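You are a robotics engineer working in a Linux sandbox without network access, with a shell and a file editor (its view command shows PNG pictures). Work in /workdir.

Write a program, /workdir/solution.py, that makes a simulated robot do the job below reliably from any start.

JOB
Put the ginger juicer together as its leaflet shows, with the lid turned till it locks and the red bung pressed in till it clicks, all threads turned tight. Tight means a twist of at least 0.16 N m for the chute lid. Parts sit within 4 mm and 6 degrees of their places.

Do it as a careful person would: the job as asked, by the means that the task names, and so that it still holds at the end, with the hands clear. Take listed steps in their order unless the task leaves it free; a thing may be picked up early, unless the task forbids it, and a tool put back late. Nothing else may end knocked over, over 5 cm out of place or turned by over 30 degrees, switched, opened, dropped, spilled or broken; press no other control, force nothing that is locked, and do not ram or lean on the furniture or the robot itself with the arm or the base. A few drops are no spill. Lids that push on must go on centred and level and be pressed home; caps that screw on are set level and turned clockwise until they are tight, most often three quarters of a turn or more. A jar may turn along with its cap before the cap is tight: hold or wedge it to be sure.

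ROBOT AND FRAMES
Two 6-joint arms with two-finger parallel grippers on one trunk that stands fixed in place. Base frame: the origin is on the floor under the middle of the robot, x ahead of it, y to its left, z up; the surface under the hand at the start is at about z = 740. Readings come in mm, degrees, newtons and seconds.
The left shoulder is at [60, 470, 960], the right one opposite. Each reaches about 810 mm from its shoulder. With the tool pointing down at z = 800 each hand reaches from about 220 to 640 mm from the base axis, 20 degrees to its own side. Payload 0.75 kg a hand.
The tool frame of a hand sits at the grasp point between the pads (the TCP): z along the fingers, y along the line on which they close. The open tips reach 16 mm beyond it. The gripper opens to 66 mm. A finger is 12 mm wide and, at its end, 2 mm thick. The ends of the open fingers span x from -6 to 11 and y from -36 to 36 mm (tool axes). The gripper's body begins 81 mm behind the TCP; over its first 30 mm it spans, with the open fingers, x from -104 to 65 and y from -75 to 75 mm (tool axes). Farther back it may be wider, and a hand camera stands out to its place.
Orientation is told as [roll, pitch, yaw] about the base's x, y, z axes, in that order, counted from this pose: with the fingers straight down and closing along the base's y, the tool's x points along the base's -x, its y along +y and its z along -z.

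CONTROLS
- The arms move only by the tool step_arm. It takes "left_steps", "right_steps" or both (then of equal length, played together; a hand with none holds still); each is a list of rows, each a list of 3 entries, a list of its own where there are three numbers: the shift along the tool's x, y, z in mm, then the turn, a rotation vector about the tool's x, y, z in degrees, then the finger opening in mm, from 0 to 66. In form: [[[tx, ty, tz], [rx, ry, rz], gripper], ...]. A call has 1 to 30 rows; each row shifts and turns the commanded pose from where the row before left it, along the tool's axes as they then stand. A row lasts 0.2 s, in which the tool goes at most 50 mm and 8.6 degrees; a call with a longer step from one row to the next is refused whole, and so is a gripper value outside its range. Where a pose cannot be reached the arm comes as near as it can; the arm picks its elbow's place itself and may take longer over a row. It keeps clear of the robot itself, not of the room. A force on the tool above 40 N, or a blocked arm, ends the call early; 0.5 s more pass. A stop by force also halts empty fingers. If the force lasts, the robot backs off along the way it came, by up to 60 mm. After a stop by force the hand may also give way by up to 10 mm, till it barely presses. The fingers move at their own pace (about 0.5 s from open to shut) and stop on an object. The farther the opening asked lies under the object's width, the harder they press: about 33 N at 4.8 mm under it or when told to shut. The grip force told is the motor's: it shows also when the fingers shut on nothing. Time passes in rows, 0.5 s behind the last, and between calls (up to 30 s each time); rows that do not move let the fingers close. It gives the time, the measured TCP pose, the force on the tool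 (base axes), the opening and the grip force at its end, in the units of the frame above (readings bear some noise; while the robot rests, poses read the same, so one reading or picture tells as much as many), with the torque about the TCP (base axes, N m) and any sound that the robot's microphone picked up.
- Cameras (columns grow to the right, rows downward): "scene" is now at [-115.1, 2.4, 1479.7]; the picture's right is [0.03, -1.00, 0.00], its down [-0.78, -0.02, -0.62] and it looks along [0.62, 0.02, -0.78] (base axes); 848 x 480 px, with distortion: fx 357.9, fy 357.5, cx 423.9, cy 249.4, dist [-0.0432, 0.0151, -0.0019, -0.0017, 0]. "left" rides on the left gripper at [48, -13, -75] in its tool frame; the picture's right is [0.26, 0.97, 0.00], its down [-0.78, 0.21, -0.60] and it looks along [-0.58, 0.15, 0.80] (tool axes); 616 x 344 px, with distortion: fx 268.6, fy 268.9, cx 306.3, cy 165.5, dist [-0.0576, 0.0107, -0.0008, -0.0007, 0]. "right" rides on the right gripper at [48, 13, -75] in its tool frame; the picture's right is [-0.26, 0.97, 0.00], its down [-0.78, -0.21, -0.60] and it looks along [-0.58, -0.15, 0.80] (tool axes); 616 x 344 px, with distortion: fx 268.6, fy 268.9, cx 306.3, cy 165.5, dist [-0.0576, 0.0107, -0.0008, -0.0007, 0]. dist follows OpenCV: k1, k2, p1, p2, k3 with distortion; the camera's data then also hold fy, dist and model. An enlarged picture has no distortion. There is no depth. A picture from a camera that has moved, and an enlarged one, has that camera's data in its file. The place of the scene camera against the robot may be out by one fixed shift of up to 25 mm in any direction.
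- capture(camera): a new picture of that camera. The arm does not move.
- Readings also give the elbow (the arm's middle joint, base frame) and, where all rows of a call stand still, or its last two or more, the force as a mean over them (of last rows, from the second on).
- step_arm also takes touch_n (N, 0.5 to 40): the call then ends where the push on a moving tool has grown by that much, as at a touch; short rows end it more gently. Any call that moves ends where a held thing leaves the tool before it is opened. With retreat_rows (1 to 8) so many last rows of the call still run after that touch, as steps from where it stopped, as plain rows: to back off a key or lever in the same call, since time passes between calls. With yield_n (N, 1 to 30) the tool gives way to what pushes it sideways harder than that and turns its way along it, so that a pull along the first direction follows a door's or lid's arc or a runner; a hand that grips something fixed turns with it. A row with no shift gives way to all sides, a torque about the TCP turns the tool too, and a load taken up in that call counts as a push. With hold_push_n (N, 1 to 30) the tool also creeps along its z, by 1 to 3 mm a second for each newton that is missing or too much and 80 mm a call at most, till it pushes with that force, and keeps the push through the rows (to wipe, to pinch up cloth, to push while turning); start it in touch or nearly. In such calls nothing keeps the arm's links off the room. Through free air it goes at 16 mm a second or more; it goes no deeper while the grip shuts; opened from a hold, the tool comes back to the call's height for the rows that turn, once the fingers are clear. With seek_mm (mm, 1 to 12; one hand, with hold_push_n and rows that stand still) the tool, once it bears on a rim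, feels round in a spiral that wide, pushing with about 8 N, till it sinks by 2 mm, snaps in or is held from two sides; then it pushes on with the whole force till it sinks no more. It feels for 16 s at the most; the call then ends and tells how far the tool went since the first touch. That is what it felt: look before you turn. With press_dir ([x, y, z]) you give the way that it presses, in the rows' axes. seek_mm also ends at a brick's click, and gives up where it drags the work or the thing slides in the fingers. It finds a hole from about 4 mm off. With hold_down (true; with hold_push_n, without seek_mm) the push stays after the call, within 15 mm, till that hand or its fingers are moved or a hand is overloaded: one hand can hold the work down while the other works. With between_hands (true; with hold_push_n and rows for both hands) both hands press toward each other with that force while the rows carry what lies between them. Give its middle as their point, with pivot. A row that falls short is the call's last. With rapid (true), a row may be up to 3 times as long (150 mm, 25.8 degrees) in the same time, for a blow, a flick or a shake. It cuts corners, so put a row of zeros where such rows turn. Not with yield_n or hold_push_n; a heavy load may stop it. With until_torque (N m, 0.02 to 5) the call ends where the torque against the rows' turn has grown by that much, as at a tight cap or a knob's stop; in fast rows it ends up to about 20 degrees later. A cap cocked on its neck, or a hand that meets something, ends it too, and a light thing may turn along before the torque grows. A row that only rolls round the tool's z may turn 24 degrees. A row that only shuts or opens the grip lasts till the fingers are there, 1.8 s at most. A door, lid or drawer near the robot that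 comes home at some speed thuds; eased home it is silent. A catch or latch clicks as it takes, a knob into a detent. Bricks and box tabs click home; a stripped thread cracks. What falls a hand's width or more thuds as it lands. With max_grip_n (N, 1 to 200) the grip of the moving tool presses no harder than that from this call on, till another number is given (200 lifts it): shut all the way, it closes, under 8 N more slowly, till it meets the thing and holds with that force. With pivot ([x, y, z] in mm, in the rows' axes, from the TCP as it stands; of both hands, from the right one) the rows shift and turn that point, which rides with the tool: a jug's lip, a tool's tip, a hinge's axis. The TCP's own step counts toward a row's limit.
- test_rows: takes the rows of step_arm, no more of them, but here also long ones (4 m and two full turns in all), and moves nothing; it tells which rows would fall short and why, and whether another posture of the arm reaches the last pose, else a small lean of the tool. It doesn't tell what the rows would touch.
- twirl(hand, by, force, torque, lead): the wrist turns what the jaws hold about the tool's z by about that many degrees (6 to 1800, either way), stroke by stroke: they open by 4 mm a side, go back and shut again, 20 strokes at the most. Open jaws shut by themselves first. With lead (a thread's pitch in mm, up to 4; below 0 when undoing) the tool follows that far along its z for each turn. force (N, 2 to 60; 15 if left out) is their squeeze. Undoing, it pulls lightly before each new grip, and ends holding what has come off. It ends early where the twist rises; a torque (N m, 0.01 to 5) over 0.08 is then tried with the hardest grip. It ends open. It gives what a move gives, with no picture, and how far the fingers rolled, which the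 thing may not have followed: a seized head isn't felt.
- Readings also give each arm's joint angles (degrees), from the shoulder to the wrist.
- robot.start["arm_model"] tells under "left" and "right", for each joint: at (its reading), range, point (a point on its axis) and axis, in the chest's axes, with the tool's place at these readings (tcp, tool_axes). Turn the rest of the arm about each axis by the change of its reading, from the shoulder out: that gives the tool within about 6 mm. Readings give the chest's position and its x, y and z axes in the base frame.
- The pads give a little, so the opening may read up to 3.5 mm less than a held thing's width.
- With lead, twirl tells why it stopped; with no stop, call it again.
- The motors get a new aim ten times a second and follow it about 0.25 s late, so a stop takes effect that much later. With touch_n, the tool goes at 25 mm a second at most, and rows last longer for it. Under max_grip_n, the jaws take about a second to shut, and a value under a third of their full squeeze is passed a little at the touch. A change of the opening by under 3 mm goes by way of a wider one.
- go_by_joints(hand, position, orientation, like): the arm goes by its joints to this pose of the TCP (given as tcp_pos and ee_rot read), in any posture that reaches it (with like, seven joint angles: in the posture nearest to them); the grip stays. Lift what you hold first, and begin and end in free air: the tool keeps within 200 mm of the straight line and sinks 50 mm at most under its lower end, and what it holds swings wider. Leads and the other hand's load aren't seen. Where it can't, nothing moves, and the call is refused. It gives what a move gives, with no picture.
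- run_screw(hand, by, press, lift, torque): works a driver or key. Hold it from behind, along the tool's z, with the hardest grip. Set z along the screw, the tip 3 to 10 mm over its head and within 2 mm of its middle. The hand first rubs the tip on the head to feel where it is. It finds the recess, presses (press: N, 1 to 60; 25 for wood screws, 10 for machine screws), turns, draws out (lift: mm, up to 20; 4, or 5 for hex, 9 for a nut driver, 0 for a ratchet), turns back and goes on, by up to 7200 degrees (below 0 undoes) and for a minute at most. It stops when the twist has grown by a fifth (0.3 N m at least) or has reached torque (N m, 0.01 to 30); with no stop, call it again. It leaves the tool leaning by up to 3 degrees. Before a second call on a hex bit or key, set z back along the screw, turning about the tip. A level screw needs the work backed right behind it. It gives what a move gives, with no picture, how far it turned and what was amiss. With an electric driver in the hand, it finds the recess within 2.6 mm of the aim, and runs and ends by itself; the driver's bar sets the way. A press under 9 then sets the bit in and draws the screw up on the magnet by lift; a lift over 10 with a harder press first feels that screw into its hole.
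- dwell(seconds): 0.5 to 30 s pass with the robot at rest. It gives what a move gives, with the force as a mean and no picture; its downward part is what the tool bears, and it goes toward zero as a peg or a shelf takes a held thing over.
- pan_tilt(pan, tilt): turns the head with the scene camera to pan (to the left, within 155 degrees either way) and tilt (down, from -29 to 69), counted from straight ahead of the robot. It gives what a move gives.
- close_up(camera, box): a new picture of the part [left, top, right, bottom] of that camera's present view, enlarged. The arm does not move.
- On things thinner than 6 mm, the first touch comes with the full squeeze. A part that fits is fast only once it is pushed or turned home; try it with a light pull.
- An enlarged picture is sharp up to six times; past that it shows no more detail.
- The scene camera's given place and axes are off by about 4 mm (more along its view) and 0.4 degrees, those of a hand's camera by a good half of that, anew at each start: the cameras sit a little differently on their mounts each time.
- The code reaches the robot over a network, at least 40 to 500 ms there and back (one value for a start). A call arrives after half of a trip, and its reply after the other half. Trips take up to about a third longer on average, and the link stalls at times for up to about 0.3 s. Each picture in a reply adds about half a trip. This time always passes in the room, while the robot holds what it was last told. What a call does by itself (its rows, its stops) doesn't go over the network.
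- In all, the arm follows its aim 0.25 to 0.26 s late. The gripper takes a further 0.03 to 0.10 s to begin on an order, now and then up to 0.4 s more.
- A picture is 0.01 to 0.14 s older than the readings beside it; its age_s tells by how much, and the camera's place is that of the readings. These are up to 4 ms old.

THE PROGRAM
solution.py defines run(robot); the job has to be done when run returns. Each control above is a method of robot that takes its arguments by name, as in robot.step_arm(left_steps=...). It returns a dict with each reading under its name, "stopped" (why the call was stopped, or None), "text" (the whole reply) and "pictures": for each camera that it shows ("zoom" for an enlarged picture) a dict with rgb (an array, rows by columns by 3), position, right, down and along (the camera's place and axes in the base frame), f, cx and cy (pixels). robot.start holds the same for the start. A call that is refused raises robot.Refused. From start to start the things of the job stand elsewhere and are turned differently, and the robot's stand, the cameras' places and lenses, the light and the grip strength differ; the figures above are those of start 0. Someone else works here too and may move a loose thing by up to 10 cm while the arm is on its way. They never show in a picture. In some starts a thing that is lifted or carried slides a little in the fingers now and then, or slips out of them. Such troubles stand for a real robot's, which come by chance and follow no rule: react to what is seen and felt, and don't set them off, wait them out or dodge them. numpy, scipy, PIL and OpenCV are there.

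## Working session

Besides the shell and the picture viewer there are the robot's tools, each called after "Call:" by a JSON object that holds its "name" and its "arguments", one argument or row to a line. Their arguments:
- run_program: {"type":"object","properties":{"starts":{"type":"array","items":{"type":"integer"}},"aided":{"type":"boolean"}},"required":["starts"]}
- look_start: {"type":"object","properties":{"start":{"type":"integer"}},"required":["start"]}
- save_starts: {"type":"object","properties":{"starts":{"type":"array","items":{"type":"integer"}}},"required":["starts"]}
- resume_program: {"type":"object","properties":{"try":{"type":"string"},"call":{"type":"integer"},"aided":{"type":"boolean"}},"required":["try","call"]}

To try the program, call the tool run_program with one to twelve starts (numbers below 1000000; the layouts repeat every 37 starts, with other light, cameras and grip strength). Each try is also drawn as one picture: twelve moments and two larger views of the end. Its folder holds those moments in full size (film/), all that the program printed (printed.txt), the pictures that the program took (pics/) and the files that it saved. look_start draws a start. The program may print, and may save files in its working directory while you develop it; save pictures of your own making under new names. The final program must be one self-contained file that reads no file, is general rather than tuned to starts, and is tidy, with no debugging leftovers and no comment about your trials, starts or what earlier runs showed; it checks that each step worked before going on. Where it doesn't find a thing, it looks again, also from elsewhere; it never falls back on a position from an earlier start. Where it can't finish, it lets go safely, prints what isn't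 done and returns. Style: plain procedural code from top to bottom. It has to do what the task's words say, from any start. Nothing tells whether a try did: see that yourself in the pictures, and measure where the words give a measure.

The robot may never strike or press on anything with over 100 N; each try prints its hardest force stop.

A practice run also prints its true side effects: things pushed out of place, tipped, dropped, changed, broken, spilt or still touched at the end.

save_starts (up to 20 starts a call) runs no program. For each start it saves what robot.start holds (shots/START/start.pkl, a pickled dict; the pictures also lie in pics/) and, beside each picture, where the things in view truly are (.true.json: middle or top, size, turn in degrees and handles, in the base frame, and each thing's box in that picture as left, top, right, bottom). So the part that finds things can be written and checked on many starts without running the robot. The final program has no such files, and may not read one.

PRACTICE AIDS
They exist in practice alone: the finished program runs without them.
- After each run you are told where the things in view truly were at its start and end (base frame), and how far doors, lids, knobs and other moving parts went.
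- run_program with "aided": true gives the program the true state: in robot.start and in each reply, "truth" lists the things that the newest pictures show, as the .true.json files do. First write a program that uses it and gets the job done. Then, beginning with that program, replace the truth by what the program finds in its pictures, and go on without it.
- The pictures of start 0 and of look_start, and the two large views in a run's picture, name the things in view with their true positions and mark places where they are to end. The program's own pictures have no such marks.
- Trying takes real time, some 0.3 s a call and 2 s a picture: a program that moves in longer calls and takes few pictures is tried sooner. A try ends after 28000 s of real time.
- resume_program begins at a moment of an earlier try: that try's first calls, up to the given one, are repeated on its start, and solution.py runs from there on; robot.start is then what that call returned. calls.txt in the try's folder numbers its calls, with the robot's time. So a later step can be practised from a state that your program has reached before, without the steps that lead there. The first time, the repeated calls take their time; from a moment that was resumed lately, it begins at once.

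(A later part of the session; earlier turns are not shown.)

```bash
cd /workdir; cat src/70_planning.py src/80_handling.py
```

```text
# ---------------------------------------------------------------- choosing grasps

TILTS = (-78, -64, -50, -40, -30, -15, 0, 12, 22, 30, 37, 44, 50, 57, 68, 80)
AZIMUTHS = range(0, 360, 15)


def grasp_on(grip, azimuth, tilt):
    """The tool's pose in a part's frame; a positive tilt brings the hand's camera over the part."""
    radius, height, _, end = grip
    R = about_z(azimuth) @ about_y(tilt) @ TOOL_DOWN
    along_wall = -(tilt + 6) ** 3 / 20000 if radius else 0
    return frame([0, 0, height], np.diag([1, end, end])) @ frame(about_z(azimuth) @ [along_wall, radius, 0] - R @ PAD, R)


def opening_for(grip, letting_go=False):
    return min(WIDEST, grip[2] + (9 if letting_go else 20))


@functools.cache
def grasps_of(name):
    """All ways to hold a part, by grip, tilt and azimuth: the grips, the tool's poses, and what speaks against each."""
    grips = [(side * grip[0],) + grip[1:] for grip in PARTS[name]['grips'] for side in ((-1, 1) if grip[0] else (1,))]
    poses = np.array([[[grasp_on(grip, azimuth, tilt) for azimuth in AZIMUTHS] for tilt in TILTS] for grip in grips])
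    costs = np.full(poses.shape[:3], np.inf)
    for g, t, a in np.ndindex(costs.shape):
        pinched, tilt = grips[g][0] != 0, TILTS[t]
        if a and name != 'bowl':
            costs[g, t, a] = costs[g, t, 0]
        elif abs(tilt) < 60 or not pinched:
            if gap_to(SHAPES[name], apply(poses[g, t, a], hand_points(opening_for(grips[g]))[1])).min() > 5:
                costs[g, t, a] = ((tilt - 30) / 40) ** 2 + (tilt / 60) ** 4 + pinched * (1.5 * (grips[0][0] == 0) + (tilt / 48) ** 6)
    return grips, poses, costs


def way_out(T):
    """The direction nearest to straight up in which the fingers slide off what lies between them."""
    return unit(UP - T[2, 1] * T[:3, 1])


def stance(job, arm, tree, T, width, retreat, least=2.5):
    """What speaks against having the fingers at T and drawing them back from there, and the joints for T."""
    q = joints_to(arm, T)
    high = None if q is None else joints_to(arm, raised(T, 1, retreat))
    if high is None or np.abs(high - q).max() > 40:
        return np.inf, np.zeros(6)
    ends, body = hand_points(width)
    tips = clearance(job, tree, apply(T, ends), 12.0)
    rest = clearance(job, tree, np.vstack([apply(T, body), forearm_points(arm['hand'], q)]), 30.0) if tips > least else 0
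    if rest < 7:
        return np.inf, q
    spare = np.min([q - JOINT_LOW, JOINT_HIGH - q, high - JOINT_LOW, JOINT_HIGH - high], axis=0)
    cramp = (np.maximum(1 - spare / [20, 8, 22, 30, 20, 10], 0) ** 2).sum()
    return 2.5 * cramp + 2 * (1 - tips / 12) ** 2 + 4 * (1 - rest / 30) ** 2 + 0.3 * abs(q[3]) / 90, q


def stances(job, arm, tree, name, T, rise=45, letting_go=False):
    """For all ways to hold a part that is at T: the cost of the arm's stance, and its joints."""
    grips, poses, own = grasps_of(name)
    costs, joints, tools = np.full(own.shape, np.inf), np.zeros(own.shape + (6,)), T @ poses
    wrists = tools[..., :3, 3] - HAND_LENGTH * tools[..., :3, 2] - SHOULDER[arm['hand']]
    hopeful = (tools[..., 2, 2] < -0.15) & (np.abs(tools[..., 2, 1]) < 0.6) & (np.linalg.norm(wrists, axis=-1) < 630)
    for g, t, a in np.argwhere(hopeful & (own < np.inf)):
        tool = tools[g, t, a]
        cost, joints[g, t, a] = stance(job, arm, tree, tool, opening_for(grips[g], letting_go), rise * way_out(tool))
        costs[g, t, a] = cost + 3 * tool[2, 1] ** 2
    return costs, joints


def swing_cost(turned):
    return (turned[..., 3] / 140) ** 4 + (turned[..., 5] / 200) ** 4


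def best_move(arm, name, taking, leaving):
    """The best pairing of a stance for taking a part with one for leaving it. All parts but the bowl are round."""
    grips, poses, own = grasps_of(name)
    costs = (own + taking[0])[..., None] + leaving[0][:, :, None, :] + swing_cost(taking[1][:, :, :, None] - leaving[1][:, :, None, :])
    if name == 'bowl':
        costs = costs + np.where(np.eye(len(AZIMUTHS)), 0, np.inf)
    g, t, a, _ = np.unravel_index(costs.argmin(), costs.shape)
    return dict(cost=costs.min(), arm=arm, grip=grips[g], grasp=poses[g, t, a])


def seat_of(job, name):
    """Where a part belongs now: on the axis of the part that takes it."""
    base, into = job['things']['base']['T'], PARTS[name]['into']
    T = base @ frame(PARTS[name]['seat'])
    if name == 'bung':
        T[:3, 3] = apply(job['things'][into]['T'], PARTS[name]['seat'] - PARTS[into]['seat'])
    elif into != 'base':
        axis = job['things'][into]['T']
        T[:2, 3] = apply(axis, [0, 0, T[2, 3] + PARTS[name]['entry'] - axis[2, 3]])[:2]
    return T


def rise_from_seat(name):
    return PARTS[name]['entry'] + 18 - PARTS[name]['fall']


def free_spots(job, name, lying, count):
    """Poses on the board, between the arms, in which a part can be left to be taken anew; the best come first."""
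    board, form = job['things']['board']['T'], SHAPES[name]
    grid = np.stack(np.meshgrid(*[np.arange(-half + 30, half - 29, 12) for half in BOARD_HALF], [12.0]), -1)
    places = apply(board, grid.reshape(-1, 3))
    others = cKDTree(surface(others_than(job, name))[:, :2])
    farthest = np.max([np.linalg.norm((places - at)[:, :2], axis=1) for at in SHOULDER.values()], axis=0)
    standing = [(about_z(yaw), places) for yaw in (range(0, 360, 45) if name == 'bowl' else (0,))]
    spots = []
    for R, origins in lying_poses(job, name, places, 30) if lying else standing:
        points = form['skin'][:, :3] @ R.T
        rim, foot = (p[ConvexHull(p[:, :2], qhull_options='QJ').vertices] for p in (points, points[points[:, 2] < points[:, 2].min() + 6]))
        rim = np.vstack([rim[::1 + len(rim) // 24], points[::len(points) // 12]])
        room = others.query((origins[:, None] + rim)[..., :2], distance_upper_bound=60)[0].min(1)
        on_board = (np.abs(apply(inverse(board), origins[:, None] + foot)[..., :2]) < BOARD_HALF - 6).all((1, 2))
        merit = np.where(on_board & (room > 14), 2.5 * np.minimum(room, 50) - np.maximum(farthest, 560), -np.inf)
        for rank in range(count):
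            if merit.max() > -np.inf:
                spots.append((merit.max() - 100 * rank, frame(origins[merit.argmax()], R)))
                merit[np.linalg.norm(places - places[merit.argmax()], axis=1) < 55] = -np.inf
    return [T for _, T in sorted(spots, key=lambda spot: -spot[0])]


def plan_move(job, name):
    """The next move for a part: to its seat, or to a spot from which it gets there more easily."""
    arms, tree, T = job['arms'].values(), obstacles(job, name), job['things'][name]['T']
    seat = raised(seat_of(job, name), PARTS[name]['fall'])
    goals = [([stances(job, arm, tree, name, seat, rise_from_seat(name), True) for arm in arms], None, 0.0)]

    def cheapest(here, goals):
        moves = [dict(best_move(arm, name, *pair), spot=spot, onward=onward)
                 for there, spot, onward in goals for arm, *pair in zip(arms, here, there)]
        moves = [dict(move, cost=move['cost'] * (1 if move['spot'] is None else 0.5) + move['onward']) for move in moves]
        return min(moves, key=lambda move: move['cost'])

    taking = [stances(job, arm, tree, name, T) for arm in arms]
    best, enough = cheapest(taking, goals), 4.5
    for lying in (False, True) if T[2, 2] < 0.7 else (False,):
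        for spot in free_spots(job, name, lying, 3 if lying or name == 'bowl' else 6):
            if best['cost'] < enough:
                break
            there = [stances(job, arm, tree, name, spot) for arm in arms]
            goal = (there, spot, cheapest(there, goals if lying else goals[:1])['cost'] + 2.0)
            best, enough = min(best, cheapest(taking, [goal]), key=lambda move: move['cost']), enough + 0.2
            if not lying and goal[2] < np.inf:
                goals.append(goal)
    if best['cost'] == np.inf:
        raise Trouble('no hand can take the %s to its place' % name)
    return best


def best_spin(job, arm, T, rise, spins=range(0, 360, 6)):
    """The turn of the held part about its own axis with which it is best left at T, and its cost."""
    tree, options = obstacles(job, arm['held']), []
    for spin in (0,) if arm['held'] == 'bowl' else spins:
        tool = T @ frame(R=about_z(spin)) @ arm['grasp']
        cost, q = stance(job, arm, tree, tool, opening_for(arm['grip'], True), rise * way_out(tool), 1.0)
        options.append((cost + 3 * tool[2, 1] ** 2 + swing_cost(q - arm['q']), spin))
    return min(options)


# ---------------------------------------------------------------- taking and placing

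def depth_of(thing, tool, grip, out):
    """How far the fingers have to draw back from a grasp to be clear of the part."""
    points = surface([thing])
    aside = np.linalg.norm(np.cross(points - apply(tool, PAD), out), axis=1)
    near = points[aside < aside.min() + grip[2] / 2 + 14]
    return max((near @ out).max() - (apply(tool, hand_points(opening_for(grip))[0]) @ out).min(), 0.0)


def hover(job, arm, T, out, heights):
    """Travel to the first of these heights over T that the arm reaches; it is the way back from there on."""
    for height in heights:
        q = joints_to(arm, raised(T, height, out), 4)
        if q is not None:
            travel(job, arm, q)
            arm['exit'] = raised(T, height, out)
            return
    raise Trouble('a pose is out of reach')


def withdraw(job, arm):
    """Draw the hand back the way it came in."""
    T, arm['exit'] = arm['exit'], None
    if T is not None:
        glide(job, arm, T, 7)


def lose(job, name, why):
    """Forget where a part was, so that it is searched for anew."""
    job['things'].pop(name, None)
    if name in job['mounted']:
        job['mounted'].remove(name)
    for arm in job['arms'].values():
        if arm['held'] == name:
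            arm['held'] = None
    raise Trouble('the %s %s' % (name, why))


def sight(job, arm, name):
    """Look at a part that is to be taken. Tells whether it lies as it was thought to."""
    thing = job['things'][name]
    before, seen = thing['T'], look(job, arm, **{name: 2.0})
    fallen = before[2, 2] < 0.7
    if well_seen(seen, 'all', 0.45) and (fallen or not well_seen(seen, name, 0.7)):
        flipped = thing['T'] @ frame(2 * thing['shape']['middle'] * UP, np.diag([1, -1, -1]))
        if refit(job, arm['views'], name, [thing['T'], flipped] if fallen else [before], 3.5, 7) > 0.6:
            seen = look(job, arm, **{name: 1.0})
    if not well_seen(seen, name, 0.6):
        arm['oriented'] = well_seen(seen, 'all', 0.3)
        lose(job, name, 'is not where it was')
    for other in loose_parts(job):
        if other in seen and seen[other][0] < 0.3 and seen[other][1] > 60:
            lose(job, other, 'is not where it was')
    return angle_between(before[:3, 2], thing['T'][:3, 2]) < 25


def check_hold(job, arm, from_head=None, **loose):
    """Look, and make sure that the part still is between the pads."""
    name = arm['held']
    seen = look(job, arm, from_head, **loose)
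    pads = [PAD + [x, side * arm['width'] / 2, z] for x in (-4, 4) for side in (-1, 1) for z in (-8, 0, 4)]
    gap = gap_to(SHAPES[name], apply(arm['grasp'], pads)).min()
    if not well_seen(seen, name, 0.5) or gap > 3.5 or arm['width'] < 0.5 * arm['grip'][2] - 5:
        say('hold', gap, arm['width'], seen.get(name))  # dev
        lose(job, name, 'is not in the hand')
    return seen


def take(job, name, move):
    """Grasp a part as planned and lift it. Tells whether it did; it does not where the part lies otherwise than thought."""
    arm, thing, grip, grasp = move['arm'], job['things'][name], move['grip'], move['grasp']
    out = way_out(thing['T'] @ grasp)
    depth = depth_of(thing, thing['T'] @ grasp, grip, out)
    arm['opening'] = opening_for(grip)
    hover(job, arm, thing['T'] @ grasp, out, [depth + 28, depth + 18, depth + 9])
    if not sight(job, arm, name):
        return False
    settle(job, arm, raised(thing['T'] @ grasp, depth + 5, out), within=2.0)
    if not well_seen(look(job, arm, **{name: 0.7}), name):
        lose(job, name, 'is not where it was')
    tool = thing['T'] @ grasp
    arm['exit'] = raised(tool, depth + 9, out)
    settle(job, arm, raised(tool, depth + 3, out), within=1.0 if arm['opening'] == WIDEST else 1.6)
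    glide(job, arm, tool, 5)
    for _ in range(3):
        if 1.8 < np.linalg.norm(miss(arm, tool, PAD)) < 9:
            nudge(job, arm, tool)
    say('take miss', miss(arm, tool, PAD))  # dev
    if miss(arm, tool, PAD) @ out > 5:
        raise Trouble('the fingers do not get round the %s' % name)
    held = inverse(thing['T']) @ true_pose(arm)
    arm['held'], arm['grip'], arm['grasp'] = name, grip, held @ frame([0, apply(inverse(held), grasp[:3, 3])[1], 0])
    on_juicer = np.linalg.norm((thing['T'] - seat_of(job, name))[:2, 3]) < 15
    set_fingers(job, arm, 0)
    say('width', arm['width'])  # dev
    job['tries']['mount', name, 'lifted'] += 1
    rises = [PARTS[name]['entry'] + more for more in (18, 8)] if on_juicer else [30, 20, 12]
    rise = next((rise for rise in rises if joints_to(arm, raised(true_pose(arm), rise), 4) is not None), rises[-1])
    glide(job, arm, raised(true_pose(arm), rise), 6)
    arm['exit'] = None
    check_hold(job, arm)
    return True


def choose_place(job, arm, spot):
    """Where the held part is to be left, as it now sits in the hand: as planned if that can be done, else on a free spot."""
    name = arm['held']
    if spot is None:
        if best_spin(job, arm, raised(seat_of(job, name), PARTS[name]['fall']), rise_from_seat(name))[0] < np.inf:
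            return None
    elif best_spin(job, arm, spot, 30)[0] < np.inf:
        return spot
    for lying in (False, True):
        options = [(best_spin(job, arm, T, 30, range(0, 360, 15))[0], T) for T in free_spots(job, name, lying, 6)]
        if options and min(cost for cost, _ in options) < np.inf:
            return min(options, key=lambda option: option[0])[1]
    raise Trouble('there is no place to leave the %s' % name)


def lower(job, arm, place, entry, fall, loose):
    """Line the held part up over its place and lower it. Gives by how much it stays too high."""
    name = arm['held']

    def hand_at(height):
        return raised(place() @ arm['grasp'], height)

    def foot():
        return inverse(arm['grasp'])[:3, 3]

    hover(job, arm, hand_at(entry), UP, [20, 13, 7])
    for height in (entry + 7, entry + 3):
        check_hold(job, arm, apply(place(), entry * UP) if loose else None, **loose)
        settle(job, arm, hand_at(height), foot(), within=2.0 if height > entry + 5 or not loose else 0.9)
        say('hover miss', miss(arm, hand_at(height), foot()))  # dev
    arm['exit'] = hand_at(entry + 10)
    if entry - 9 > fall + 5:
        glide(job, arm, hand_at(entry - 9), 4)
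        look(job, arm)
        say('entry miss', miss(arm, hand_at(entry - 9), foot()))  # dev
        if miss(arm, hand_at(entry - 9), foot())[2] > 7.5:
            return entry - fall
    if entry - fall > 4:
        glide(job, arm, hand_at(fall), 4)
    for beyond in (0.5, 2.0, 4.0):
        if miss(arm, hand_at(fall), foot())[2] > 0.7 + 0.4 * fall:
            nudge(job, arm, hand_at(fall - beyond), False)
    look(job, arm)
    say('seat miss', name, miss(arm, hand_at(fall), foot()))  # dev
    return miss(arm, hand_at(fall), foot())[2]


def let_go(job, arm, T):
    """Open the fingers and draw them off the part, which is to come to rest at T."""
    name, tool = arm['held'], true_pose(arm)
    thing, out = job['things'][name], way_out(tool)
    released, thing['T'], arm['held'] = thing['T'], T, None
    set_fingers(job, arm, opening_for(arm['grip'], True))
    depth = depth_of(dict(thing, T=released), tool, arm['grip'], out)
    rise = next((depth + more for more in (22, 14) if joints_to(arm, raised(tool, depth + more, out), 4) is not None), depth + 6)
    arm['exit'] = raised(tool, rise, out)
    withdraw(job, arm)
    return released


def is_seated(job, name):
    T, seat = job['things'][name]['T'], seat_of(job, name)
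    off = apply(inverse(seat), T[:3, 3])
    say('seated?', name, off, angle_between(T[:3, 2], UP))  # dev
    return (np.hypot(*off[:2]) < 3.8 and -3 - PARTS[name]['sinks'] < off[2] < 2.8
            and angle_between(T[:3, 2], UP) < (9 if name == 'bung' else 4.5))


def put(job, arm, spot):
    """Set the held part on its seat, or on a spot of the board, let go and see how it has come to rest."""
    name = arm['held']
    info, spot = PARTS[name], choose_place(job, arm, spot)
    entry, fall, rise = (info['entry'], info['fall'], rise_from_seat(name)) if spot is None else (0, 0, 30)
    loose = under(name) if spot is None else {}
    spins = range(0, 360, 5)

    def place():
        return (seat_of(job, name) if spot is None else spot) @ frame(R=about_z(spin))

    for attempt in range(4):
        spin = 0
        cost, spin = best_spin(job, arm, raised(place(), fall), rise, spins)
        if cost == np.inf:
            raise Trouble('the hand cannot bring the %s to its place' % name)
        if lower(job, arm, place, entry, fall, loose) < 3.5 + 0.2 * fall:
            break
        withdraw(job, arm)
        # The auger's socket is a hexagon: a third of its pitch further round, it may fit.
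        spins = range(spin + 20, spin + 380, 60 if name == 'auger' else 10)
    else:
        raise Trouble('the %s does not go down' % name)
    rest = place()
    released = let_go(job, arm, rest)
    job['mounted'] += [name] * (spot is None)
    look(job, arm, middle_of(job['things'][name]), **{name: 1.0}, **loose)
    share = refit(job, arm['views'], name, [job['things'][name]['T'], released], *((1.0, 1.5) if spot is None else (2.5, 4)))
    if share < 0.5:
        lose(job, name, 'has not stayed where it was put')
    if spot is None and not is_seated(job, name):
        job['mounted'].remove(name)


def mount(job, name):
    """One move of a part towards its seat."""
    arm, spot = next((arm for arm in job['arms'].values() if arm['held'] == name), None), None
    if arm is None:
        if name not in job['things']:
            hunt(job, name)
        move = plan_move(job, name)
        report_plan(job, name, move)  # dev
        arm, spot = move['arm'], move['spot']
        park(job, other_arm(job, arm))
        take_bearings(job, arm)
        if not take(job, name, move):
            return withdraw(job, arm)
    put(job, arm, spot)
```

```bash
cd /workdir; cat src/85_fastening.py src/90_main.py; cat dev/harness.py; cat dev/pr.sh dev/res.sh
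```

```text
# ---------------------------------------------------------------- pressing the bung home

SPOUT_UNDERSIDE = 13.0
BUNG_HEIGHT = 22.2


def pinch_on(azimuth, pitch, side, height):
    """The tool's pose in the bowl's frame with one finger over the bung and one under the spout."""
    z = about_z(azimuth) @ about_y(pitch) @ [1.0, 0, 0]
    y = about_z(azimuth) @ about_y(pitch) @ (side * UP)
    R = np.column_stack([np.cross(y, z), y, z])
    return frame([PARTS['bung']['seat'][0], 0, height] - R @ PAD, R)


def plan_pinch(job, height, opening):
    """The best arm and direction from which to squeeze the bung into the spout."""
    tree, bowl = obstacles(job, None), job['things']['bowl']['T']
    options = [(np.inf, None, None)]
    for arm, azimuth, pitch, side in itertools.product(job['arms'].values(), range(-120, 121, 10), (5, 9, 13), (-1, 1)):
        T = bowl @ pinch_on(azimuth, pitch, side, height)
        cost = stance(job, arm, tree, T, opening, -45 * T[:3, 2], 1.5)[0] + ((pitch - 5) / 6) ** 2
        options.append((cost, arm, (azimuth, pitch, side)))
    return min(options, key=lambda option: option[0])


def press_bung(job):
    """Squeeze bung and spout between the fingers, so that the bowl does not tip, till the bung clicks."""
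    things = job['things']
    top = PARTS['bung']['seat'][2] - PARTS['bowl']['seat'][2] + BUNG_HEIGHT
    height, opening = (top + SPOUT_UNDERSIDE) / 2 + 0.5, top - SPOUT_UNDERSIDE + 10
    cost, arm, way = plan_pinch(job, height, opening)
    if arm is None:
        raise Trouble('no hand can reach under the spout')
    say('PINCH', arm['hand'], way, cost)  # dev

    def hand_at(back):
        return things['bowl']['T'] @ pinch_on(*way, height) @ frame([0, 0, -back])

    park(job, other_arm(job, arm))
    take_bearings(job, arm)
    arm['opening'] = opening
    hover(job, arm, hand_at(0), -hand_at(0)[:3, 2], [48, 40])
    for back in (24, 20):
        if not well_seen(look(job, arm, bung=0.7, **under('bung')), 'bung', 0.45):
            lose(job, 'bung', 'is not in the spout')
        settle(job, arm, hand_at(back), within=1.2, weights=(0.7, 0.7, 1))
        say('miss', miss(arm, hand_at(back), PAD))  # dev
    arm['exit'] = hand_at(45)
    glide(job, arm, hand_at(0), 5)
    look(job, arm, bung=0.5)
    settle(job, arm, hand_at(0), within=1.6, weights=(1, 1, 0.7))
    say('miss', miss(arm, hand_at(0), PAD))  # dev
    heard = len(job['sounds'])
    set_fingers(job, arm, 0)
    if len(job['sounds']) == heard:
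        set_fingers(job, arm, 0)
    clicked = any('snap' in sound or 'click' in sound for sound in job['sounds'][heard:])
    say('pinch', arm['width'], job['sounds'][heard:], tr_line('bowl', 'bung'))  # dev
    set_fingers(job, arm, opening - 3)
    arm['exit'] = raised(true_pose(arm), -45, true_pose(arm)[:3, 2])
    withdraw(job, arm)
    things['bung']['T'] = raised(seat_of(job, 'bung'), -PARTS['bung']['sinks'] * clicked)
    seen = look(job, arm, middle_of(things['bung']), bung=0.5, **under('bung'))
    say(tr_line('bowl', 'bung'))  # dev
    if clicked and well_seen(seen, 'bung', 0.45):
        return job['fastened'].append('bung')
    resting = seat_of(job, 'bung')
    if refit(job, arm['views'], 'bung', [resting, raised(resting, -PARTS['bung']['sinks'])], 1.0, 1.5) < 0.45:
        lose(job, 'bung', 'is not in the spout')
    if not is_seated(job, 'bung'):
        job['mounted'].remove('bung')
    elif clicked or job['tries']['fasten', 'bung'] > 2 and (resting - things['bung']['T'])[2, 3] > PARTS['bung']['sinks'] - 1.5:
        job['fastened'].append('bung')


# ---------------------------------------------------------------- turning the lid

TURNING_GRIP = 18.0
TIGHT = 0.28
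LID_LEAD = 6.0


def plan_strokes(job):
    """The arm, tilt and azimuths for the longest easy clockwise stroke around the lid's chute."""
    tree, centre = obstacles(job, 'lid'), job['things']['lid']['T'][:3, 3]
    best = (0.0, None)
    for arm, tilt in itertools.product(job['arms'].values(), (-60, -52, -44, -36, -28, 44, 57)):
        outward = bearing(centre - SHOULDER[arm['hand']]) + (180 if tilt > 0 else 0)
        arc, worth, before = [], 0.0, None
        for azimuth in outward + np.arange(55, -56, -5):
            cost, q = stance(job, arm, tree, frame(centre) @ grasp_on(PARTS['lid']['grips'][0], azimuth, tilt), WIDEST, 25 * UP)
            if cost > 2.2 or (arc and np.abs(q - before).max() > 20):
                arc, worth = [], 0.0
            if cost <= 2.2:
                arc, worth, before = arc + [azimuth], worth + 1 / (1 + cost) / (1 + (tilt / 80) ** 2), q
                if worth > best[0]:
                    best = (worth, (arm, tilt, arc[0], arc[-1]))
    if best[1] is None or best[1][2] - best[1][3] < 15:
        raise Trouble('no hand can turn the lid')
    return best[1]


def circle(job, arm, pose_at, start, end, step, **options):
    """Move the fingers through the poses for the azimuths from start to end."""
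    path = [joints_to(arm, pose_at(a), 5) for a in np.linspace(start, end, 2 + int(abs(end - start) / step))[1:]]
    if any(q is None for q in path):
        raise Trouble('a turn is out of reach')
    return drive(job, arm, path, **options)


def turn_lid(job):
    """Turn the lid clockwise by its chute, stroke by stroke, till the twist stops two strokes running near their start.

    The grip is limited, so that the pads slip before anything is strained.
    """
    lid, grip = job['things']['lid'], PARTS['lid']['grips'][0]
    arm, tilt, start, end = plan_strokes(job)
    say('STROKES', arm['hand'], tilt, start - end)  # dev

    def hand_at(azimuth, height=-1.0):
        return frame(lid['T'][:3, 3] + height * UP - 2.5 * np.sign(tilt) * heading(azimuth)) @ grasp_on(grip, azimuth, tilt)

    park(job, other_arm(job, arm))
    take_bearings(job, arm)
    arm['opening'] = WIDEST
    hover(job, arm, hand_at(end), UP, [36, 26])
    look(job, arm, lid=0.7, **under('lid'))
    settle(job, arm, hand_at(end, 22), within=2.0)
    glide(job, arm, hand_at(end))
    azimuth, turned, stops = end, 0.0, 0
    while stops < 2 and turned < 1100:
        for goal in np.linspace(azimuth, start, 2 + int((start - azimuth) / 50))[1:]:
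            circle(job, arm, hand_at, azimuth, goal, 7.0)
            azimuth, arm['exit'] = goal, hand_at(goal, 25)
            if not well_seen(look(job, arm, lid=0.7), 'lid'):
                raise Trouble('the lid is not to be seen')
        settle(job, arm, hand_at(start, 0), within=1.4)
        set_fingers(job, arm, 0, max_grip_n=TURNING_GRIP)
        before = true_pose(arm)
        reply = circle(job, arm, hand_at, start, end, 3.5, until_torque=TIGHT)
        stroke = -turn_of(true_pose(arm)[:3, :3] @ before[:3, :3].T)[2]
        gripped = abs(arm['width'] - grip[2]) < 5
        say('stroke', round(turned), round(stroke), arm['width'], last_force(arm['hand']), last_text(), tr_line('bowl', 'lid'))  # dev
        set_fingers(job, arm, WIDEST, max_grip_n=200)
        azimuth, turned, arm['exit'] = start - stroke, turned + max(stroke, 40), raised(true_pose(arm), 26)
        stops = stops + 1 if gripped and 'torque' in str(reply['stopped']) and stroke < 25 else 0
        lid['T'][2, 3] = max(lid['T'][2, 3] - LID_LEAD * stroke / 360, seat_of(job, 'lid')[2, 3] - PARTS['lid']['sinks'])
    withdraw(job, arm)
    look(job, arm, middle_of(lid), lid=1.0, **under('lid'))
    refit(job, arm['views'], 'lid', [lid['T']], 1.0, 1.5)
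    say(tr_line('base', 'bowl', 'lid'))  # dev
    if stops < 2 or not is_seated(job, 'lid'):
        raise Trouble('the lid does not get tight')
    job['fastened'].append('lid')


# ---------------------------------------------------------------- the job

FASTENING = {'bung': press_bung, 'lid': turn_lid}
MOST_TRIES = 9


def steps_left(job):
    """What is still to do, in the leaflet's order."""
    steps = [(verb, name) for name in PARTS for verb in ('mount', 'fasten') if verb == 'mount' or name in FASTENING]
    return [(verb, name) for verb, name in steps if name not in job['mounted' if verb == 'mount' else 'fastened']]


def begin(robot):
    """Calibrate the hands' cameras, swing the arms out of the head's view and point the head at the table."""
    job = dict(robot=robot, things={}, mounted=[], fastened=[], sounds=[], tries=collections.Counter(),
               arms={hand: new_arm(robot.start, hand) for hand in HANDS})
    JOB.update(job); job = JOB  # dev
    for arm in job['arms'].values():
        calibrate_camera(arm, robot.start)
        drive(job, arm, rows_through(arm['hand'], [arm['q'], rest_for(arm)]))
    for pan, tilt in ((0, 50), (-6, 46), (6, 54)):
        robot.pan_tilt(pan=pan, tilt=tilt)
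        job['scene'], job['things'] = view_of(robot.capture(camera='scene')['pictures']['scene']), {}
        try:
            survey(job)
            break
        except Trouble as trouble:
            print('Looking again:', trouble)
    return job


def clear_hands(job):
    """Draw both hands out of the work and to their rest. A hand keeps a part that it is seen to hold."""
    for arm in job['arms'].values():
        with contextlib.suppress(Trouble):
            if arm['held']:
                check_hold(job, arm)
        if not arm['held'] and arm['opening'] < arm['width'] + 4:
            set_fingers(job, arm, max(arm['width'] + 9, 20), max_grip_n=200)
        for retreat in (lambda: withdraw(job, arm), lambda: park(job, arm), lambda: glide(job, arm, raised(true_pose(arm), 40)),
                        lambda: park(job, arm)):
            with contextlib.suppress(Trouble):
                if np.abs(rest_for(arm) - arm['q']).max() > 4:
                    retreat()


def work(job):
    """Do the steps in their order. After any trouble, step back, survey the table anew and try again."""
    while steps_left(job):
        step = verb, name = steps_left(job)[0]
        checkpoint(job)  # dev
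        job['tries'][step] += 1
        if job['tries'][step] > MOST_TRIES:
            return
        try:
            if verb == 'mount':
                mount(job, name)
            else:
                FASTENING[name](job)
        except Trouble as trouble:
            say('TROUBLE', trouble, last_text())  # dev
            print('Trying again:', trouble)
            clear_hands(job)
            with contextlib.suppress(Trouble):
                survey(job)


def run(robot):
    job = begin(robot)
    if 'base' in job['things']:
        work(job)
        for arm in job['arms'].values():
            with contextlib.suppress(Trouble):
                if arm['held']:
                    put(job, arm, next(iter(free_spots(job, arm['held'], False, 1)), None))
        clear_hands(job)
    left = ['%s the %s' % step for step in steps_left(job)]
    print('Not done: ' + ', '.join(left) if left else 'The juicer is put together.')
import sys, re, traceback, shutil; sys.path.insert(0,'/workdir/dev')
exec(open(globals().get('LOAD','/workdir/dev/load.py')).read()); exec(open('/workdir/dev/truthjob.py').read())
from devlib import Log
JOB={}
def call_no(): return len(JOB['robot'].log)-1+JOB.get('call0',0)
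def say(*a): print(f"[{call_no()}]",*a,flush=True)
def latest_truth(n=2):
    return {KEY[t['name']]:t for _,k,r in JOB['robot'].log[-n:] for t in r.get('truth',[]) if t['name'] in KEY}
def centre_of(n,T): return apply(JOB.get('fix',np.eye(4))@T,np.array([0,0,SHAPES[n]['skin'][:,2].max()/2])-np.array(OFFS.get(n,[0,0,0.])))
def report_look(job,arm,views,seen,rig):
    k=call_no(); th=job['things']
    names=[n for n in seen if n!='all']
    for i,view in enumerate(views):
        img=overlay(view,[th[n] for n in names],scale=924/view['image'].shape[1])
        Image.fromarray(img[:516]).save(f'look{k-len(views)+1+i:03d}.jpg',quality=85)
    tr=latest_truth(); msg=''
    for n in names:
        if n in tr and (n==arm['held'] or n==job.get('focus')):
            msg+=f" {n}: e {(centre_of(n,th[n]['T'])-tr[n]['centre']).round(1)} tilt {angle_between(th[n]['T'][:3,2],UP):.1f}/{tr[n]['tilt']} foot {tr[n]['foot_top_z'][0]}"
    say('look',arm['hand'][0],' '.join(f"{n[:5]}={a:.2f}/{b}" for n,(a,b) in seen.items() if b>15),'shift',rig['shift'].round(1),msg)
def report_survey(job,view):
    tr=latest_truth(14); th=job['things']
    if 'fix' not in job and 'base' in tr and 'base' in th:
        E=np.array([np.array(tr[n]['centre'])-centre_of(n,th[n]['T']) for n in th if n in tr and n not in('board',)])
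        job['fix']=frame(np.median(E,axis=0)*[1,1,0])
    Image.fromarray(overlay(view,list(th.values()))).save(f'survey{call_no():03d}.jpg',quality=85)
    say('SURVEY missing',[n for n in SEARCH_ORDER if n not in th],'fix',job.get('fix',np.eye(4))[:2,3],
        ' '.join(f"{n}:e{np.linalg.norm(centre_of(n,t['T'])-tr[n]['centre']):.0f}" for n,t in th.items() if n in tr and n!='board' and np.linalg.norm(centre_of(n,t['T'])-tr[n]['centre'])>3))
def report_plan(job,name,m):
    job['focus']=name; g=m['grasp']
    say('PLAN',name,m['arm']['hand'],m['grip'],'tilt',round(np.degrees(np.arctan2(g[2,0],-g[2,2]))),'cost',round(m['cost'],1),'' if m['spot'] is None else f"relay {m['spot'][:3,3].round()} {m['spot'][2,2]:.1f}")
def checkpoint(job):
    d={a:b for a,b in job.items() if a not in('robot','things','cands')}; d['things']={n:{a:b for a,b in t.items() if a!='shape'} for n,t in job['things'].items()}
    slim=lambda v:{**{a:b for a,b in v.items() if a!='layers'},'image':np.zeros(v['image'].shape[:2]+(0,)),'screens':[]}
    d['scene']=slim(d['scene']); d['arms']={h:dict(a,views=[slim(a['views'][0])]) for h,a in d['arms'].items()}
    pickle.dump(d,open(f'state{call_no():03d}.pkl','wb')); say('STEP',steps_left(job)[:1],round(time.process_time()))
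def load_state(path):
    d=pickle.load(open(path,'rb'))
    for n,t in d['things'].items(): t['shape']=SHAPES[n]
    return d
def restore(robot,path):
    JOB.update(load_state(path)); JOB['robot']=Log(robot); JOB['call0']=int(re.search(r'state(\d+)',path)[1])
    for h,a in JOB['arms'].items(): a['joints']=a.get('joints',robot.start.get(h+'_joint angles'))
    return JOB
def start_no(): return int(os.getcwd().split('start')[-1].split('_')[0])
def tr_line(*names):
    t=latest_truth(); return ' '.join(f"{n}:{t[n]['centre']} y{t[n]['yaw']:.0f} t{t[n]['tilt']} {t[n]['foot_top_z']}" for n in names if n in t)
def last_text(n=1):
    return [l for l in JOB['robot'].log[-n][2]['text'].splitlines() if not re.match(r'(time|left_|right_|chest|head|.* joints allow)',l)][:3]
def last_force(h):
    r=[r for n,k,r in JOB['robot'].log if h+'_ft_force' in r][-1]; return r[h+'_ft_force'],r[h+'_ft_torque']
real_run=run
def run(robot):
    try:
        if globals().get('STATE'):
            job=restore(robot,STATE); work(job); clear_hands(job); print('left',steps_left(job))
        else: real_run(Log(robot))
    except Exception: traceback.print_exc(file=sys.stdout)
    finally:
        if 'robot' in JOB: JOB['robot'].save(); print(JOB['sounds'],{k[1]:v for k,v in JOB['tries'].items() if len(k)==2 and v>1})
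        print('.'*2000)
#!/bin/bash
# pr.sh RUN START [from-call] [to-call] : short view of a run's print-out
d=/workdir/runs/$1_start$2
awk -v f=${3:-0} -v t=${4:-99999} '{n=$1; gsub(/[][]/,"",n); if ($1 ~ /^\[[0-9]/) c=n+0; if (c>=f && c<=t) print}' $d/printed.txt | grep -v '^\.\.\.\.\|^Trying again' | sed -E 's/ (board|holde|base|juice|pulp |sieve|bowl|bung|cage|strai|auger|lid|hoppe|pushe)=0\.[7-9][0-9]\/[0-9]+//g; s/ [a-z ]{3,5}=1\.00\/[0-9]+//g; s/  +/ /g; s/\[ /[/g; s/ \]/]/g; s/np.float64//g; s/array//g; s/(nudge \[[^]]*\]).*/\1/' | cut -c1-220
#!/bin/bash
# res.sh RUN START CALL : driver that resumes from a saved state
printf "STATE='/workdir/runs/%s_start%s/state%03d.pkl'\n" $1 $2 $3 > /workdir/solution.py; cat /workdir/dev/driver.py >> /workdir/solution.py
```

```bash
cd /workdir; for s in 0 3 7 10 22 30; do echo "== $s"; bash dev/pr.sh 032 $s | grep 'TROUBLE\|PLAN\|gone\|REFUSED\|Traceback' | cut -c1-170; done
```

```text
== 0
[10] PLAN juice cup right (0, 58, 56.8, 1) tilt 22 cost 4.1 relay [350. -36. 752.] 1.0
[15] TROUBLE the juice cup is not where it was ['taken']
[25] PLAN juice cup right (0, 58, 56.8, 1) tilt 22 cost 4.1 relay [350. -36. 752.] 1.0
[46] PLAN juice cup left (-26.9, 67, 3.0, 1) tilt 22 cost 2.2 
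[73] PLAN pulp cup right (0, 58, 56.8, 1) tilt 22 cost 0.2 
[104] PLAN sieve right (0, 20.5, 58.2, 1) tilt 12 cost 5.4 relay [339. -24. 752.] 1.0
[126] PLAN sieve left (0, 20.5, 58.2, 1) tilt 22 cost 3.5 
[153] PLAN bowl left (-42.7, 54.5, 3.7, 1) tilt 22 cost 0.2 
[178] PLAN bung right (0, 17, 20.8, 1) tilt 12 cost 5.5 relay [339. -24. 752.] 1.0
[199] PLAN bung left (0, 17, 20.8, 1) tilt -30 cost 3.3 
[237] PLAN cage left (37.4, 45, 4.7, 1) tilt 22 cost 1.0 
[263] PLAN strainer right (-32, 50.5, 3.3, 1) tilt 37 cost 1.8 
[292] PLAN auger left (0, 49, 16.0, 1) tilt 12 cost 0.5 
[321] PLAN lid right (0, 40, 48.6, 1) tilt 37 cost 0.5 
[394] PLAN hopper left (0, 27, 59.0, 1) tilt 30 cost 0.2 
[424] PLAN pusher left (0, 65, 24.0, 1) tilt 37 cost 0.5 
== 3
[10] PLAN juice cup right (0, 58, 56.8, 1) tilt 30 cost 0.4 
[42] PLAN pulp cup left (0, 58, 56.8, 1) tilt 30 cost 0.3 
[69] PLAN sieve right (0, 20.5, 58.2, 1) tilt 30 cost 0.6 
[96] PLAN bowl left (42.7, 54.5, 3.7, 1) tilt 22 cost 2.7 relay [377. -3. 752.] 1.0
[117] PLAN bowl left (42.7, 54.5, 3.7, 1) tilt 30 cost 0.3 
[145] PLAN bung right (0, 17, 20.8, 1) tilt 37 cost 0.8 
[188] PLAN cage left (37.4, 45, 4.7, 1) tilt 30 cost 1.4 
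[218] PLAN strainer left (-32, 50.5, 3.3, 1) tilt 30 cost 1.3 
[243] PLAN auger left (0, 49, 16.0, 1) tilt 30 cost 1.7 
[269] TROUBLE the hand cannot bring the auger to its place []
[294] TROUBLE the hand cannot bring the auger to its place []
[319] TROUBLE the hand cannot bring the auger to its place []
[343] TROUBLE the hand cannot bring the auger to its place []
[370] TROUBLE the hand cannot bring the auger to its place []
[399] PLAN lid right (0, 40, 48.6, 1) tilt 57 cost 3.5 
[581] TROUBLE the lid does not get tight ['5.43 times; it has an f, cx and cy of its own']
[618] PLAN hopper left (0, 27, 59.0, 1) tilt 37 cost 0.4 
[648] PLAN pusher right (0, 65, 24.0, 1) tilt 37 cost 3.2 relay [353. -3. 752.] 1.0
[673] PLAN pusher left (0, 65, 24.0, 1) tilt 44 cost 0.8 
== 7
[8] PLAN juice cup right (0, 58, 56.8, 1) tilt -64 cost 7.2 relay [364. -42. 752.] 1.0
[35] PLAN juice cup left (0, 58, 56.8, 1) tilt 22 cost 0.1 
[65] PLAN pulp cup right (0, 58, 56.8, 1) tilt 22 cost 0.2 
[94] PLAN sieve right (0, 20.5, 58.2, 1) tilt 22 cost 2.7 relay [352. -42. 752.] 1.0
[115] PLAN sieve left (0, 20.5, 58.2, 1) tilt 12 cost 0.6 
[141] PLAN bowl left (42.7, 54.5, 3.7, 1) tilt 22 cost 0.3 
[168] PLAN bung right (0, 17, 20.8, 1) tilt 22 cost 2.6 relay [352. -18. 752.] 1.0
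[189] PLAN bung left (0, 17, 20.8, 1) tilt 12 cost 0.3 
[230] PLAN cage left (-37.4, 45, 4.7, 1) tilt 30 cost 1.3 
[255] PLAN strainer left (32, 50.5, 3.3, 1) tilt 30 cost 1.4 
[281] PLAN auger left (0, 49, 16.0, 1) tilt 30 cost 1.3 
[307] PLAN lid right (0, 40, 48.6, 1) tilt 44 cost 0.6 
[379] PLAN hopper left (0, 27, 59.0, 1) tilt 37 cost 0.4 
[408] PLAN pusher left (0, 65, 24.0, 1) tilt 37 cost 0.4 
== 10
[10] PLAN juice cup right (0, 24, 56.8, -1) tilt -112 cost 10.9 relay [391. -130. 780.] 0.0
[38] PLAN juice cup left (0, 58, 56.8, 1) tilt -64 cost 6.8 relay [300. 248. 752.] 1.0
[45] PLAN juice cup right (26.9, 67, 3.0, 1) tilt -50 cost 7.4 relay [372. 92. 752.] 1.0
[62] TROUBLE the juice cup is not in the hand ['taken']
[73] PLAN juice cup left (0, 58, 56.8, 1) tilt 44 cost 4.3 
[103] PLAN pulp cup right (0, 58, 56.8, 1) tilt 22 cost 0.2 
[130] PLAN sieve left (0, 20.5, 58.2, 1) tilt -30 cost 4.8 
[156] PLAN bowl left (42.7, 54.5, 3.7, 1) tilt 22 cost 0.2 
[183] PLAN bung right (0, 17, 20.8, 1) tilt 12 cost 5.2 relay [371. -76. 752.] 1.0
[207] PLAN bung left (0, 17, 20.8, 1) tilt 12 cost 2.5 
[244] PLAN cage left (37.4, 45, 4.7, 1) tilt 22 cost 1.2 
[270] PLAN strainer left (32, 50.5, 3.3, 1) tilt 22 cost 1.1 
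[294] PLAN auger left (0, 49, 16.0, 1) tilt 30 cost 1.3 
[318] PLAN lid right (0, 40, 48.6, 1) tilt 37 cost 0.4 
[385] PLAN hopper right (0, 27, 59.0, 1) tilt 37 cost 0.4 
[418] PLAN pusher left (0, 65, 24.0, 1) tilt 37 cost 0.4 
== 22
[10] PLAN juice cup left (0, 58, 56.8, 1) tilt 22 cost 0.2 
[38] PLAN pulp cup right (0, 58, 56.8, 1) tilt 22 cost 0.2 
[70] PLAN sieve right (0, 20.5, 58.2, 1) tilt 22 cost 2.7 relay [300. -53. 752.] 1.0
[91] PLAN sieve left (0, 20.5, 58.2, 1) tilt 12 cost 0.6 
[119] PLAN bowl left (-42.7, 54.5, 3.7, 1) tilt 22 cost 0.2 
[122] TROUBLE the bowl is not where it was ['taken']
[132] gone hopper 0.4910685762747414 197
[132] PLAN bowl left (-42.7, 54.5, 3.7, 1) tilt 22 cost 0.2 
[158] PLAN bung right (0, 17, 20.8, 1) tilt 22 cost 2.7 relay [300. -29. 752.] 1.0
[179] PLAN bung left (0, 17, 20.8, 1) tilt 12 cost 0.4 
[218] PLAN cage left (-37.4, 45, 4.7, 1) tilt 22 cost 1.1 
[242] PLAN strainer left (32, 50.5, 3.3, 1) tilt 22 cost 1.2 
[269] PLAN auger left (0, 49, 16.0, 1) tilt 22 cost 0.4 
[297] PLAN lid right (0, 40, 48.6, 1) tilt 37 cost 0.4 
[380] TROUBLE no hand can take the hopper to its place ['taken']
[389] TROUBLE no hand can take the hopper to its place ['2.89 times; it has an f, cx and cy of its own']
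[397] TROUBLE no hand can take the hopper to its place ['2.89 times; it has an f, cx and cy of its own']
[405] TROUBLE no hand can take the hopper to its place ['2.89 times; it has an f, cx and cy of its own']
[413] TROUBLE no hand can take the hopper to its place ['2.89 times; it has an f, cx and cy of its own']
[421] TROUBLE no hand can take the hopper to its place ['2.89 times; it has an f, cx and cy of its own']
[429] TROUBLE no hand can take the hopper to its place ['2.89 times; it has an f, cx and cy of its own']
[437] TROUBLE no hand can take the hopper to its place ['2.89 times; it has an f, cx and cy of its own']
[445] TROUBLE no hand can take the hopper to its place ['2.89 times; it has an f, cx and cy of its own']
== 30
[8] PLAN juice cup left (-26.9, 67, 3.0, 1) tilt 50 cost 5.4 relay [307. -90. 752.] 1.0
[32] PLAN juice cup left (0, 58, 56.8, 1) tilt 22 cost 0.2 
[54] PLAN pulp cup right (0, 58, 56.8, 1) tilt 30 cost 0.5 
[87] PLAN sieve left (0, 20.5, 58.2, 1) tilt 22 cost 0.5 
[111] PLAN bowl left (42.7, 54.5, 3.7, 1) tilt 12 cost 0.4 
[136] PLAN bung left (0, 17, 20.8, 1) tilt 44 cost 2.2 
[175] PLAN cage left (37.4, 45, 4.7, 1) tilt 22 cost 1.1 
[199] PLAN strainer left (32, 50.5, 3.3, 1) tilt 22 cost 1.1 
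[224] PLAN auger left (0, 49, 16.0, 1) tilt 12 cost 0.3 
[270] TROUBLE the auger is not in the hand ['5.97 times; it has an f, cx and cy of its own']
[292] TROUBLE the auger is nowhere to be seen ['taken']
[312] TROUBLE the auger is nowhere to be seen ['taken']
[332] TROUBLE the auger is nowhere to be seen ['taken']
[352] TROUBLE the auger is nowhere to be seen ['taken']
[372] TROUBLE the auger is nowhere to be seen ['taken']
[392] TROUBLE the auger is nowhere to be seen ['taken']
[412] TROUBLE the auger is nowhere to be seen ['taken']
[432] TROUBLE the auger is nowhere to be seen ['taken']
```

```bash
cd /workdir; bash dev/pr.sh 032 30 224 275; echo; bash dev/pr.sh 032 3 243 300
```

```text
[224] look l all=0.83/3212 shift [-0.1 0.3 0.1 -0. -0. -0.] strainer: e [0.4 0.4 0.9] tilt 0.3/0 foot 857.0
[224] refit strainer [(107, 0.91, ([496.6, 147.5, 857.1]), 0.6), (7, 0.52, ([496.2, 145. , 868.]), 3.7)]
[224] seated? strainer [0.19 0.4 -0.09] 0.5872268827857873
[224] STEP [('mount', 'auger')] 119
[224] PLAN auger left (0, 49, 16.0, 1) tilt 12 cost 0.3 
[226] look l juice=0.66/39 all=0.83/486 shift [0.2 -0.2 0.2 0.1 0.1 0.] auger: e [0.5 0.6 -0.4] tilt 0.0/0 foot 752.0
[228] look l all=0.82/435 shift [-0.1 -0.3 0.1 0.1 0. -0.] auger: e [0.4 0.5 -0.4] tilt 0.0/0 foot 752.0
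[229] take miss [-0.54 -0.24 0.25]
[230] width 14.8
[232] look l all=0.87/241 shift [0.1 0. 0.2 -0.1 -0. -0.] auger: e [-0.2 -0.4 -0.9] tilt 1.1/0 foot 782.0
[235] look l auger=0.66/330 all=0.81/3290 shift [0.1 0.4 0.2 -0.1 0. -0.] auger: e [-0.5 0.6 0.8] tilt 0.1/1 foot 932.0
[236] hover miss [-1.58 0.99 -1.32]
[238] look l auger=0.66/329 all=0.82/3193 shift [0. -0.1 -0.2 -0.1 0. 0.] auger: e [-0. 0.1 0.6] tilt 0.4/1 foot 918.0
[239] nudge [-0.22 1.07 -0.28]
[240] nudge [1.57 -1.12 0.79]
[241] nudge [-0.14 0.78 -0.75]
[241] hover miss [-0.14 0.78 -0.75]
[243] look l base=0.64/235 all=0.85/1520 shift [0.3 -0.1 -0.2 -0. 0. -0.] auger: e [0.1 0.8 -0.4] tilt 0.9/2 foot 902.0
[243] entry miss [0.3 0.68 -1.2]
[248] look l base=0.63/206 all=0.86/1291 shift [-0.1 -0.1 0.3 -0. 0. -0.] auger: e [0.3 0.2 0.1] tilt 4.5/5 foot 867.0
[248] seat miss auger [0.34 -3.29 8.37]
[252] look l auger=0.66/222 all=0.81/3031 shift [0.1 0.2 0. -0.1 0. -0.1] auger: e [1.2 1.4 -0.2] tilt 5.8/4 foot 929.0
[253] hover miss [-0.64 -0.4 -0.36]
[255] look l auger=0.66/253 all=0.82/3016 shift [0.1 0.1 0. -0. -0. -0.] auger: e [0.9 0.7 0.] tilt 0.5/2 foot 918.0
[256] nudge [-1.54 -1.04 -1.91]
[257] nudge [-1.13 -0.63 -1.9]
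[258] nudge [-1.03 -0.62 -1.5]
[259] nudge [0.47 0.11 0.65]
[259] hover miss [0.47 0.11 0.65]
[261] look l all=0.82/1376 shift [0.2 0.2 -0.1 -0. 0. -0.] auger: e [-0.2 0.7 -0.1] tilt 2.7/2 foot 905.0
[261] entry miss [-1.25 -1.34 2.08]
[266] look l base=0.63/126 pulp =0.68/72 all=0.86/1053 shift [-0.1 -0.3 -0. -0.1 0.1 -0.] auger: e [0.4 0.6 -0.5] tilt 1.5/1 foot 866.0
[266] seat miss auger [-0.08 -2.58 4.7]
[270] look l auger=0.44/207 bung=0.68/173 all=0.81/2459 shift [0.2 0.2 -0.3 0. 0. -0.] auger: e [3.2 1.8 60.2] tilt 6.4/2 foot 866.0
[270] hold -5.253616724283073 0.0 (0.4429515432009748, 207)
[270] TROUBLE the auger is not in the hand ['5.97 times; it has an f, cx and cy of its own']

[243] look l all=0.81/2313 shift [-0.2 0.1 0.2 0. -0. -0.1] strainer: e [0.8 -0.6 0.8] tilt 0.0/0 foot 857.0
[243] refit strainer [(134, 0.87, ([595.7, 85.9, 856.8]), 0.2), (-14, 0.46, ([593.1, 87.6, 868.6]), 2.8)]
[243] seated? strainer [-0.72 -1.12 -0.44] 0.15455818849534728
[243] STEP [('mount', 'auger')] 93
[243] PLAN auger left (0, 49, 16.0, 1) tilt 30 cost 1.7 
[246] look l all=0.81/277 shift [-1. 0.1 -0.1 0. -0.1 -0.] auger: e [-0.2 -0. 1.9] tilt 23.6/25 foot 738.0
[248] nudge [0.69 -0.37 0.47]
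[249] look l all=0.81/252 shift [-0.1 -0.1 0. -0. 0.1 -0.] auger: e [-0.1 -0.1 1.9] tilt 23.6/25 foot 738.0
[250] nudge [0.79 -0.73 1.06]
[251] take miss [0.96 -0.19 0.89]
[252] width 15.1
[254] look l all=0.92/25 shift [0.1 -0.1 0.1 -0. 0.1 -0.] auger: e [0.4 0.7 1.3] tilt 23.9/24 foot 766.0
[258] look l auger=0.69/293 all=0.80/2480 shift [-0. -0.2 0. 0. -0. -0.1] auger: e [1.1 -0. 1.] tilt 1.3/1 foot 928.0
[259] nudge [0.2 0.56 -2.6]
[259] hover miss [0.2 0.56 -2.6]
[261] look l all=0.81/2483 shift [0. 0.1 -0.1 -0. 0. -0.] auger: e [1.5 -0.5 0.3] tilt 0.5/1 foot 917.0
[261] hover miss [0.07 -0.07 1.53]
[263] look l board=0.60/30 base=0.66/119 juice=0.66/59 all=0.80/984 shift [-0.2 -0.1 0.1 -0. -0. 0.1] auger: e [1. -0. 0.8] tilt 0.3/0 foot 903.0
[263] entry miss [0.72 0.72 0.01]
[268] look l board=0.62/16 base=0.57/56 all=0.86/734 shift [-0.1 -0.1 0. 0. -0. 0.] auger: e [0.7 0.2 1.1] tilt 4.1/4 foot 869.0
[268] seat miss auger [1.45 1.46 10.38]
[269] TROUBLE the hand cannot bring the auger to its place []
[270] look l base=0.68/130 strai=0.62/123 all=0.80/1069 shift [0.2 0.2 0.2 0. 0. -0.1] auger: e [0.4 -0. 0.6] tilt 0.9/1 foot 920.0
[278] SURVEY missing [] fix [-10.64 -10.43] auger:e4
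[278] STEP [('mount', 'auger')] 102
[281] look l juice=0.69/74 cage=0.68/339 pushe=0.69/100 all=0.80/2540 shift [0.1 -0.3 0. 0. 0. -0.] auger: e [1.2 -0.4 1.] tilt 0.5/0 foot 930.0
[282] nudge [0.22 0.03 1.35]
[282] hover miss [0.22 0.03 1.35]
[284] look l all=0.82/2521 shift [0.1 0.1 -0. 0. 0. -0.] auger: e [1.2 -0.7 0.7] tilt 0.2/0 foot 920.0
[285] nudge [-1.03 -0.33 -3.95]
[286] nudge [-0.52 -0.28 -0.53]
[286] hover miss [-0.52 -0.28 -0.53]
[288] look l board=0.53/32 base=0.67/115 pushe=0.59/16 all=0.82/1028 shift [-0.2 -0.2 0. 0. -0. 0.] auger: e [0.4 0.4 0.5] tilt 0.3/0 foot 901.0
[288] entry miss [-2. 0.05 -2.36]
[293] look l board=0.62/16 base=0.66/60 all=0.86/762 shift [-0.4 -0.1 -0.1 0. -0. 0.] auger: e [0.9 0.2 1.3] tilt 3.8/4 foot 869.0
[293] seat miss auger [1.56 1.32 10.51]
[294] TROUBLE the hand cannot bring the auger to its place []
[295] look l base=0.65/142 strai=0.64/125 juice=0.68/61 all=0.78/1119 shift [0.4 0.2 0.1 -0. 0. -0.1] auger: e [0.6 -0.3 0.2] tilt 3.3/3 foot 922.0
```

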